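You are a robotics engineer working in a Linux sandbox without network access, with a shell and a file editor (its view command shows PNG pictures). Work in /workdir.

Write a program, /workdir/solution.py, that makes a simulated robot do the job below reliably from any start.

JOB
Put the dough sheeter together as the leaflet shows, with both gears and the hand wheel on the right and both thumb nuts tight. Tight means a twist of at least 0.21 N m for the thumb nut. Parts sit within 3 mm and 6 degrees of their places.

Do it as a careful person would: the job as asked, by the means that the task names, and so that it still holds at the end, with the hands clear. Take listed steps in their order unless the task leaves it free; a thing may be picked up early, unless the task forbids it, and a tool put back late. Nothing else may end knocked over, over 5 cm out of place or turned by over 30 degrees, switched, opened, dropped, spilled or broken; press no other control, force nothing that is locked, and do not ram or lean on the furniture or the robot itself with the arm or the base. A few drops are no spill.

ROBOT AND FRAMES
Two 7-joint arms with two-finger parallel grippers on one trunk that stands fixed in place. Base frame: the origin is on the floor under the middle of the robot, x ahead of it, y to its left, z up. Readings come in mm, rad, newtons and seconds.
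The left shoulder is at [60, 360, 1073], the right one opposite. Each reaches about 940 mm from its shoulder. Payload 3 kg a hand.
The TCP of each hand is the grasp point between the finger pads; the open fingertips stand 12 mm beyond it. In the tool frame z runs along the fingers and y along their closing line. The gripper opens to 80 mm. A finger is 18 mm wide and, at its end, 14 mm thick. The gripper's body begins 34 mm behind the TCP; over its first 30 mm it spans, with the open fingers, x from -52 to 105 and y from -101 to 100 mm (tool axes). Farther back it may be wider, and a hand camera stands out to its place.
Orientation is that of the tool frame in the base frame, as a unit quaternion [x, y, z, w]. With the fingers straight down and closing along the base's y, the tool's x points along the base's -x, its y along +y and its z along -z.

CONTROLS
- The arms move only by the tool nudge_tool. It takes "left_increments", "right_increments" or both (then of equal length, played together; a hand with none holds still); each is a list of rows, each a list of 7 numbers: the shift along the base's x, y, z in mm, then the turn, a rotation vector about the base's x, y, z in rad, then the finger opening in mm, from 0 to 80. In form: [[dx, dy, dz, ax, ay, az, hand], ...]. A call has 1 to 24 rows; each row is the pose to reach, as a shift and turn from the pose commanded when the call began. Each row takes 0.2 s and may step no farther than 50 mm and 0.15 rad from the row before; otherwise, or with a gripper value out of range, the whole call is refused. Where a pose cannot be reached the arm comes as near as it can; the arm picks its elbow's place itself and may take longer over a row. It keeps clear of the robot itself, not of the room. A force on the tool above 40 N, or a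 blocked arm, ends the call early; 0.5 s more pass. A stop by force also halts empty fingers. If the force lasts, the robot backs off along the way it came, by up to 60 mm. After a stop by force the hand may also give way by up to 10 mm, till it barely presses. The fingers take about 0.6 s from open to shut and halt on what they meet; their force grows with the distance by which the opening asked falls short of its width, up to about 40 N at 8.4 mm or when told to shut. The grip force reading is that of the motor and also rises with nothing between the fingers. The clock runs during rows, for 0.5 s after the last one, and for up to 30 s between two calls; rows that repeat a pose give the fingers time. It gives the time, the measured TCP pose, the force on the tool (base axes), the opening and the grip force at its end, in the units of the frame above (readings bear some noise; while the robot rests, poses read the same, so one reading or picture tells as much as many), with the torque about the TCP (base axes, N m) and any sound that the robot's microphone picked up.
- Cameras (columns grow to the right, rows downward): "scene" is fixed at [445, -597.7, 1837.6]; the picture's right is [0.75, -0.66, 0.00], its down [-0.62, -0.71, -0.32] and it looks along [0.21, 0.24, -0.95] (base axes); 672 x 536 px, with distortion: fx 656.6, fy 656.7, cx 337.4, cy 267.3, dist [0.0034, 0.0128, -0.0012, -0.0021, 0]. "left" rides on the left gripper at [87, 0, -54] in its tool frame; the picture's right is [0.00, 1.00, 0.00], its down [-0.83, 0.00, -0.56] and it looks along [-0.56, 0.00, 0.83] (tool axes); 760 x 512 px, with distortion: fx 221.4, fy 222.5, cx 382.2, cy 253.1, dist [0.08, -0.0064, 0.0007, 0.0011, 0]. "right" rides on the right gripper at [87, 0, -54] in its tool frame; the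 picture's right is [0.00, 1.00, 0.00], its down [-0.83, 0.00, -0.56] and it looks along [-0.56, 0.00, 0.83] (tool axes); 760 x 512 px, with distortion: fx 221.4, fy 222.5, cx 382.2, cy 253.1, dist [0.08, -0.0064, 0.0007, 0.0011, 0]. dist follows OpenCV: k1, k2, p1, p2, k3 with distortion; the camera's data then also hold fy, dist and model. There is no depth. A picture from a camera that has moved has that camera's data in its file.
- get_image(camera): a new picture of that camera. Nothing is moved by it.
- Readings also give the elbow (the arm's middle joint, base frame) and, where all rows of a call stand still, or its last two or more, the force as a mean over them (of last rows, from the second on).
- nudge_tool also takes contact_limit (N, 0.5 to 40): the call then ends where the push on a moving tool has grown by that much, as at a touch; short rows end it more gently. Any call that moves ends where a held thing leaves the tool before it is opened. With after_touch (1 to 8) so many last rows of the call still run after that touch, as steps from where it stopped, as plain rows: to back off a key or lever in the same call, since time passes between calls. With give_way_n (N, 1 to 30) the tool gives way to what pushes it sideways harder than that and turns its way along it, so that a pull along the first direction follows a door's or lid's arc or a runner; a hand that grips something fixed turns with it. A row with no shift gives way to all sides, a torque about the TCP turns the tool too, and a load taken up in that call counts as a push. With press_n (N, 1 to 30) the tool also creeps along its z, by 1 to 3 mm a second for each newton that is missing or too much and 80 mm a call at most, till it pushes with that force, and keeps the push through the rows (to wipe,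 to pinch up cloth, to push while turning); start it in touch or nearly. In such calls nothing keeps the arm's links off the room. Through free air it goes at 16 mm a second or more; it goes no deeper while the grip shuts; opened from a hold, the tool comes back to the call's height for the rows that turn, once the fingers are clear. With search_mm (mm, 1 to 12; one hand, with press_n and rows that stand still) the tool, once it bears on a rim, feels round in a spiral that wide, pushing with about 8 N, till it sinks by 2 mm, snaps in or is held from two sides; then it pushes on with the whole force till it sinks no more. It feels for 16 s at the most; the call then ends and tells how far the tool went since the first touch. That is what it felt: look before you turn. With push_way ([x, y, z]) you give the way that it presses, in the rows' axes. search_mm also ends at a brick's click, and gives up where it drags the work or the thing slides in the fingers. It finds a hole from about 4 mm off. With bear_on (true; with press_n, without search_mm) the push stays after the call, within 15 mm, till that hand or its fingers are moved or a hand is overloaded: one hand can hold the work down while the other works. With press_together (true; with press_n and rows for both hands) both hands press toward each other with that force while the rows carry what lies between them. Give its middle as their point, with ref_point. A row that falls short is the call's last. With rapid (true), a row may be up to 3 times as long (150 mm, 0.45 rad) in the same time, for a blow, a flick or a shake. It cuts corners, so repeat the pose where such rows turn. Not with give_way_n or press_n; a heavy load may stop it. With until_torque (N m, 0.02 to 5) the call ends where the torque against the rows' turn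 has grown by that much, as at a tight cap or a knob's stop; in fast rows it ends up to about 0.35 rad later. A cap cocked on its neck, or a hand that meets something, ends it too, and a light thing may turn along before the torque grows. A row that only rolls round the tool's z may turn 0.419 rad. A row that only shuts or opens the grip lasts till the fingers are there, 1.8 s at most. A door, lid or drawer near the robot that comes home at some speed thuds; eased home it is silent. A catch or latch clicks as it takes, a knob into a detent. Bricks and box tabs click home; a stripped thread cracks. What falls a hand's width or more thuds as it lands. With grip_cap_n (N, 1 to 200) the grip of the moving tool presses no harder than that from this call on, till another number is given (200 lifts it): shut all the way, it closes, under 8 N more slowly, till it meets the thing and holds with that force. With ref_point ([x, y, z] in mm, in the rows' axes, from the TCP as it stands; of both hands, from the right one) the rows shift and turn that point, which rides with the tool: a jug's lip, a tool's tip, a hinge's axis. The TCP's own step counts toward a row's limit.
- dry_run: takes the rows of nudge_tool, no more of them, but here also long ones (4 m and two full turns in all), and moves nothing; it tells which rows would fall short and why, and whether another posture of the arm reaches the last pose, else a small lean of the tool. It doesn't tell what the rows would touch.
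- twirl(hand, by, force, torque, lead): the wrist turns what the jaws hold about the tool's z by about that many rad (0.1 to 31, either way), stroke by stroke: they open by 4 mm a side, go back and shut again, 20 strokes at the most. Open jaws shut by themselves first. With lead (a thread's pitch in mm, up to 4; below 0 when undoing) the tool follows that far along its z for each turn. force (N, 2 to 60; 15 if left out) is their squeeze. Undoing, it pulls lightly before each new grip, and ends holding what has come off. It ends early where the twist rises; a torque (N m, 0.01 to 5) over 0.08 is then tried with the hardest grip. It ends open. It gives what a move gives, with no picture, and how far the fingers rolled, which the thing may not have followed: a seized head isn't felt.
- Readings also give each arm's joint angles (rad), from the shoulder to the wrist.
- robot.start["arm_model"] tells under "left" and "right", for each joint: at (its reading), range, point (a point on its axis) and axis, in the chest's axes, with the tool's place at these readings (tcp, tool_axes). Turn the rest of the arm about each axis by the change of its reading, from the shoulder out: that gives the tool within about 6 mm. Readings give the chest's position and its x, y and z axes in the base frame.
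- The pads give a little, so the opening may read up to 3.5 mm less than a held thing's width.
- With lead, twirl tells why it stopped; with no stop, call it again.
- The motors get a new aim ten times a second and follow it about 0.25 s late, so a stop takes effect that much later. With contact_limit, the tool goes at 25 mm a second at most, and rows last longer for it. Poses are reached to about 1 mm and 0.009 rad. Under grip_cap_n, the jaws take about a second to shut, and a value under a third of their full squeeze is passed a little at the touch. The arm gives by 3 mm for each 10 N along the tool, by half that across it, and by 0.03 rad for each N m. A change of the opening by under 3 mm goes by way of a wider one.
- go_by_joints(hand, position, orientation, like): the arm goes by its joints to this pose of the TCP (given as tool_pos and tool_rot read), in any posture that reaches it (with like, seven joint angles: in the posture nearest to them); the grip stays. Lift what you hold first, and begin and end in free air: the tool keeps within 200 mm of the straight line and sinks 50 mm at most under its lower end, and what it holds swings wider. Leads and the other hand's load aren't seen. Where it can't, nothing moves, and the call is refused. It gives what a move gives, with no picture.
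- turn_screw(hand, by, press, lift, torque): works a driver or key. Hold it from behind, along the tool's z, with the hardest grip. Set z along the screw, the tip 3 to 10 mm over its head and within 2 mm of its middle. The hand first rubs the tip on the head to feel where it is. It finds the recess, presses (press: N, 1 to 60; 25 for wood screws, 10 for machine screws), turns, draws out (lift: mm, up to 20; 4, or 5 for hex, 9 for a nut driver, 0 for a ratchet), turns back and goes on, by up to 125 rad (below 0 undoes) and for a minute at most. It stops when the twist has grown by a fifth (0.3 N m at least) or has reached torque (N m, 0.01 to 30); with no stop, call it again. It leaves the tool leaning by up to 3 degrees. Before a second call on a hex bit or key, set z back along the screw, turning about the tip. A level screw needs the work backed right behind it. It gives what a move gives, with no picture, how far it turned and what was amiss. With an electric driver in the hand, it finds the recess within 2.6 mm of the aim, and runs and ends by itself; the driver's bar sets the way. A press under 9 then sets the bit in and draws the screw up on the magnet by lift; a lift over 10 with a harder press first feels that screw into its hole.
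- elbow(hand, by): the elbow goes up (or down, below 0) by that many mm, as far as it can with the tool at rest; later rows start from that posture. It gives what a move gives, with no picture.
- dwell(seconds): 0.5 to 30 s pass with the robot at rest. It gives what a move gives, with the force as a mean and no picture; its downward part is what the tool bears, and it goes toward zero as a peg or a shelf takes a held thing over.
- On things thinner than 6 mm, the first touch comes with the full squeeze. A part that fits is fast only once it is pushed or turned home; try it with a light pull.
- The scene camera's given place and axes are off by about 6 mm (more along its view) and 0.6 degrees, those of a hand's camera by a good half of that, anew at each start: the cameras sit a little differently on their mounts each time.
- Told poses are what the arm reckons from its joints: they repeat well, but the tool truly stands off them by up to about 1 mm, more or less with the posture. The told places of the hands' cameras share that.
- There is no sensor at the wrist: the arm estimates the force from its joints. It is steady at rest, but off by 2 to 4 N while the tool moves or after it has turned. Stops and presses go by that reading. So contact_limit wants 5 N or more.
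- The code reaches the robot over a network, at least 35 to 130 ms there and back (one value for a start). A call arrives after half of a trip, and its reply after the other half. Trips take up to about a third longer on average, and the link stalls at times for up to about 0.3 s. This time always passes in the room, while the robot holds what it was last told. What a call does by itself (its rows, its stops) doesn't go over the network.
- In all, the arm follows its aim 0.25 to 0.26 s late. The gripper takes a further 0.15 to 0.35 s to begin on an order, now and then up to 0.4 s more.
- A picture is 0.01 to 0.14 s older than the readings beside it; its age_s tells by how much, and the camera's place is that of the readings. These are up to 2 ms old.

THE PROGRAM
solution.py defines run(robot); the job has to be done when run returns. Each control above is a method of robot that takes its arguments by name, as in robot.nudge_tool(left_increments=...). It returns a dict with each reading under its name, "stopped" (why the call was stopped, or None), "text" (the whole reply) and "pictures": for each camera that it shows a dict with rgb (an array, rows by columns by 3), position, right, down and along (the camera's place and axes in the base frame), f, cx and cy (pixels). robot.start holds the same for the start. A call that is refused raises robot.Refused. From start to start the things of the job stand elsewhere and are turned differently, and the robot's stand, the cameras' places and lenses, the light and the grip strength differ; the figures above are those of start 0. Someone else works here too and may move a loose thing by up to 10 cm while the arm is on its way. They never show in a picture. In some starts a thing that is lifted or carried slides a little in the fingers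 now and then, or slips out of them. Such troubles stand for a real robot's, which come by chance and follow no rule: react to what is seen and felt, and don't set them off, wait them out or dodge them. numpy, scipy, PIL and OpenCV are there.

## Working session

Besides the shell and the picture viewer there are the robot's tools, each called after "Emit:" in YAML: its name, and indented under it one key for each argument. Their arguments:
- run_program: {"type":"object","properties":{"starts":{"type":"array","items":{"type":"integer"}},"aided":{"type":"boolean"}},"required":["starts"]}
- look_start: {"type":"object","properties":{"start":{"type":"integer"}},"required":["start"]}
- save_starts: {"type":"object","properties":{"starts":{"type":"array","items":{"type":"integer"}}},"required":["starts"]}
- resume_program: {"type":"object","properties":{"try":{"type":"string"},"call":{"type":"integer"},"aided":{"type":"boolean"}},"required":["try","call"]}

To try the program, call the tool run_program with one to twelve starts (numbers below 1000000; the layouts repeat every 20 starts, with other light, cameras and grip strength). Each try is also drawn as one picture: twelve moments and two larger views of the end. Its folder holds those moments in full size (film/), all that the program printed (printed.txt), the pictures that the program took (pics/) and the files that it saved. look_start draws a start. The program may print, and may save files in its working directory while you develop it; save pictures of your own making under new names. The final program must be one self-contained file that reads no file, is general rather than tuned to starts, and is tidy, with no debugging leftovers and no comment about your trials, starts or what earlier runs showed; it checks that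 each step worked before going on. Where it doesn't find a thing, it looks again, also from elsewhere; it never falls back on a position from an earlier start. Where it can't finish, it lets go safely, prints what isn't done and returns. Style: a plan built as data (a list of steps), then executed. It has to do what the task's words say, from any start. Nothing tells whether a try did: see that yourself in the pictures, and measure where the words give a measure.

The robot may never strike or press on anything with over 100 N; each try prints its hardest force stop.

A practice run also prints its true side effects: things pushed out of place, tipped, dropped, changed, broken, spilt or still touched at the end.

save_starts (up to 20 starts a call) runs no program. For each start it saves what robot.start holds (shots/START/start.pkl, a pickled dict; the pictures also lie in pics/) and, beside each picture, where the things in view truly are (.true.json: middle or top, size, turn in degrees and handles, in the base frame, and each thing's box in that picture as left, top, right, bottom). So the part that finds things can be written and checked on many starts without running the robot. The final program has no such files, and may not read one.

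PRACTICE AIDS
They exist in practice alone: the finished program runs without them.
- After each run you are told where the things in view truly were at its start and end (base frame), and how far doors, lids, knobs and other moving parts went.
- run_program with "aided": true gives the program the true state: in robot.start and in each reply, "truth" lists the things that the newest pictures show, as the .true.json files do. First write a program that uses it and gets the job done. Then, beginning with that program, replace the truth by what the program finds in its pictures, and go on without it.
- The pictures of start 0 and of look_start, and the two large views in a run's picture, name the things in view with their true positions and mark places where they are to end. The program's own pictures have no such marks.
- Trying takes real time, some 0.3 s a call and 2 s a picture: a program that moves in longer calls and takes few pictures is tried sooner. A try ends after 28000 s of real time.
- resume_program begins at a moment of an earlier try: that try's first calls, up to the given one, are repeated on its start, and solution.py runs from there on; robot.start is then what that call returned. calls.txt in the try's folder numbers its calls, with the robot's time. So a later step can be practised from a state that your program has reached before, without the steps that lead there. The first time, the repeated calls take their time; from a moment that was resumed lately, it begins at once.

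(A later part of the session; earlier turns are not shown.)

View /tmp/m.png

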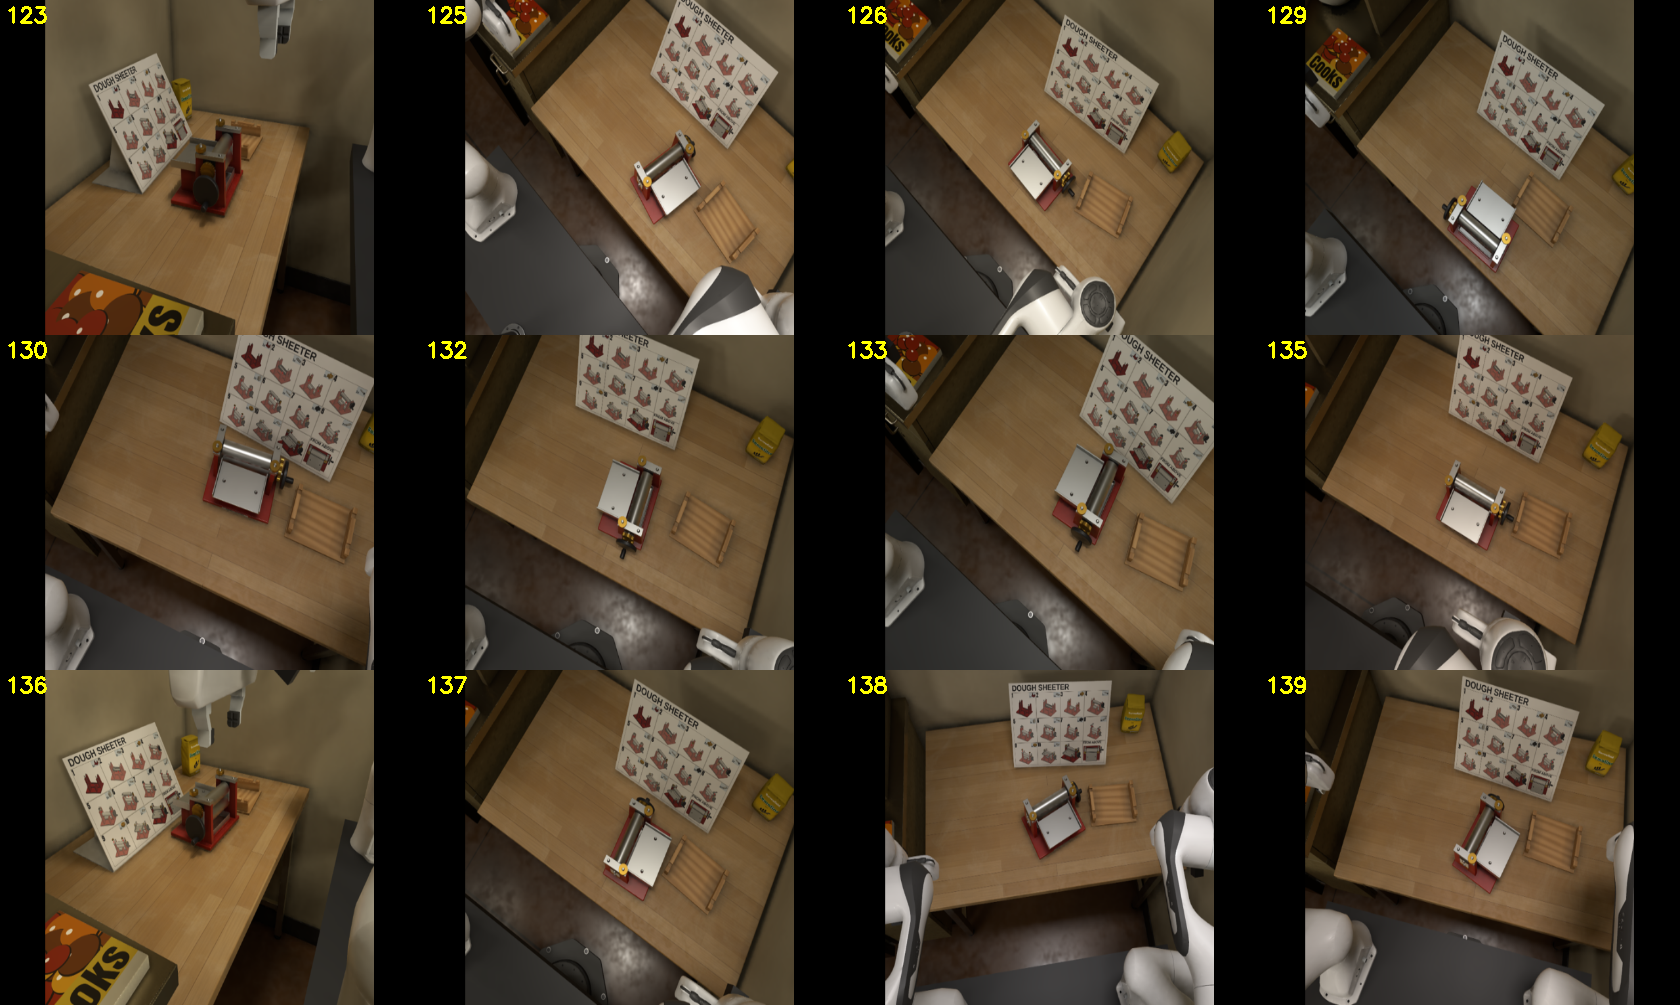

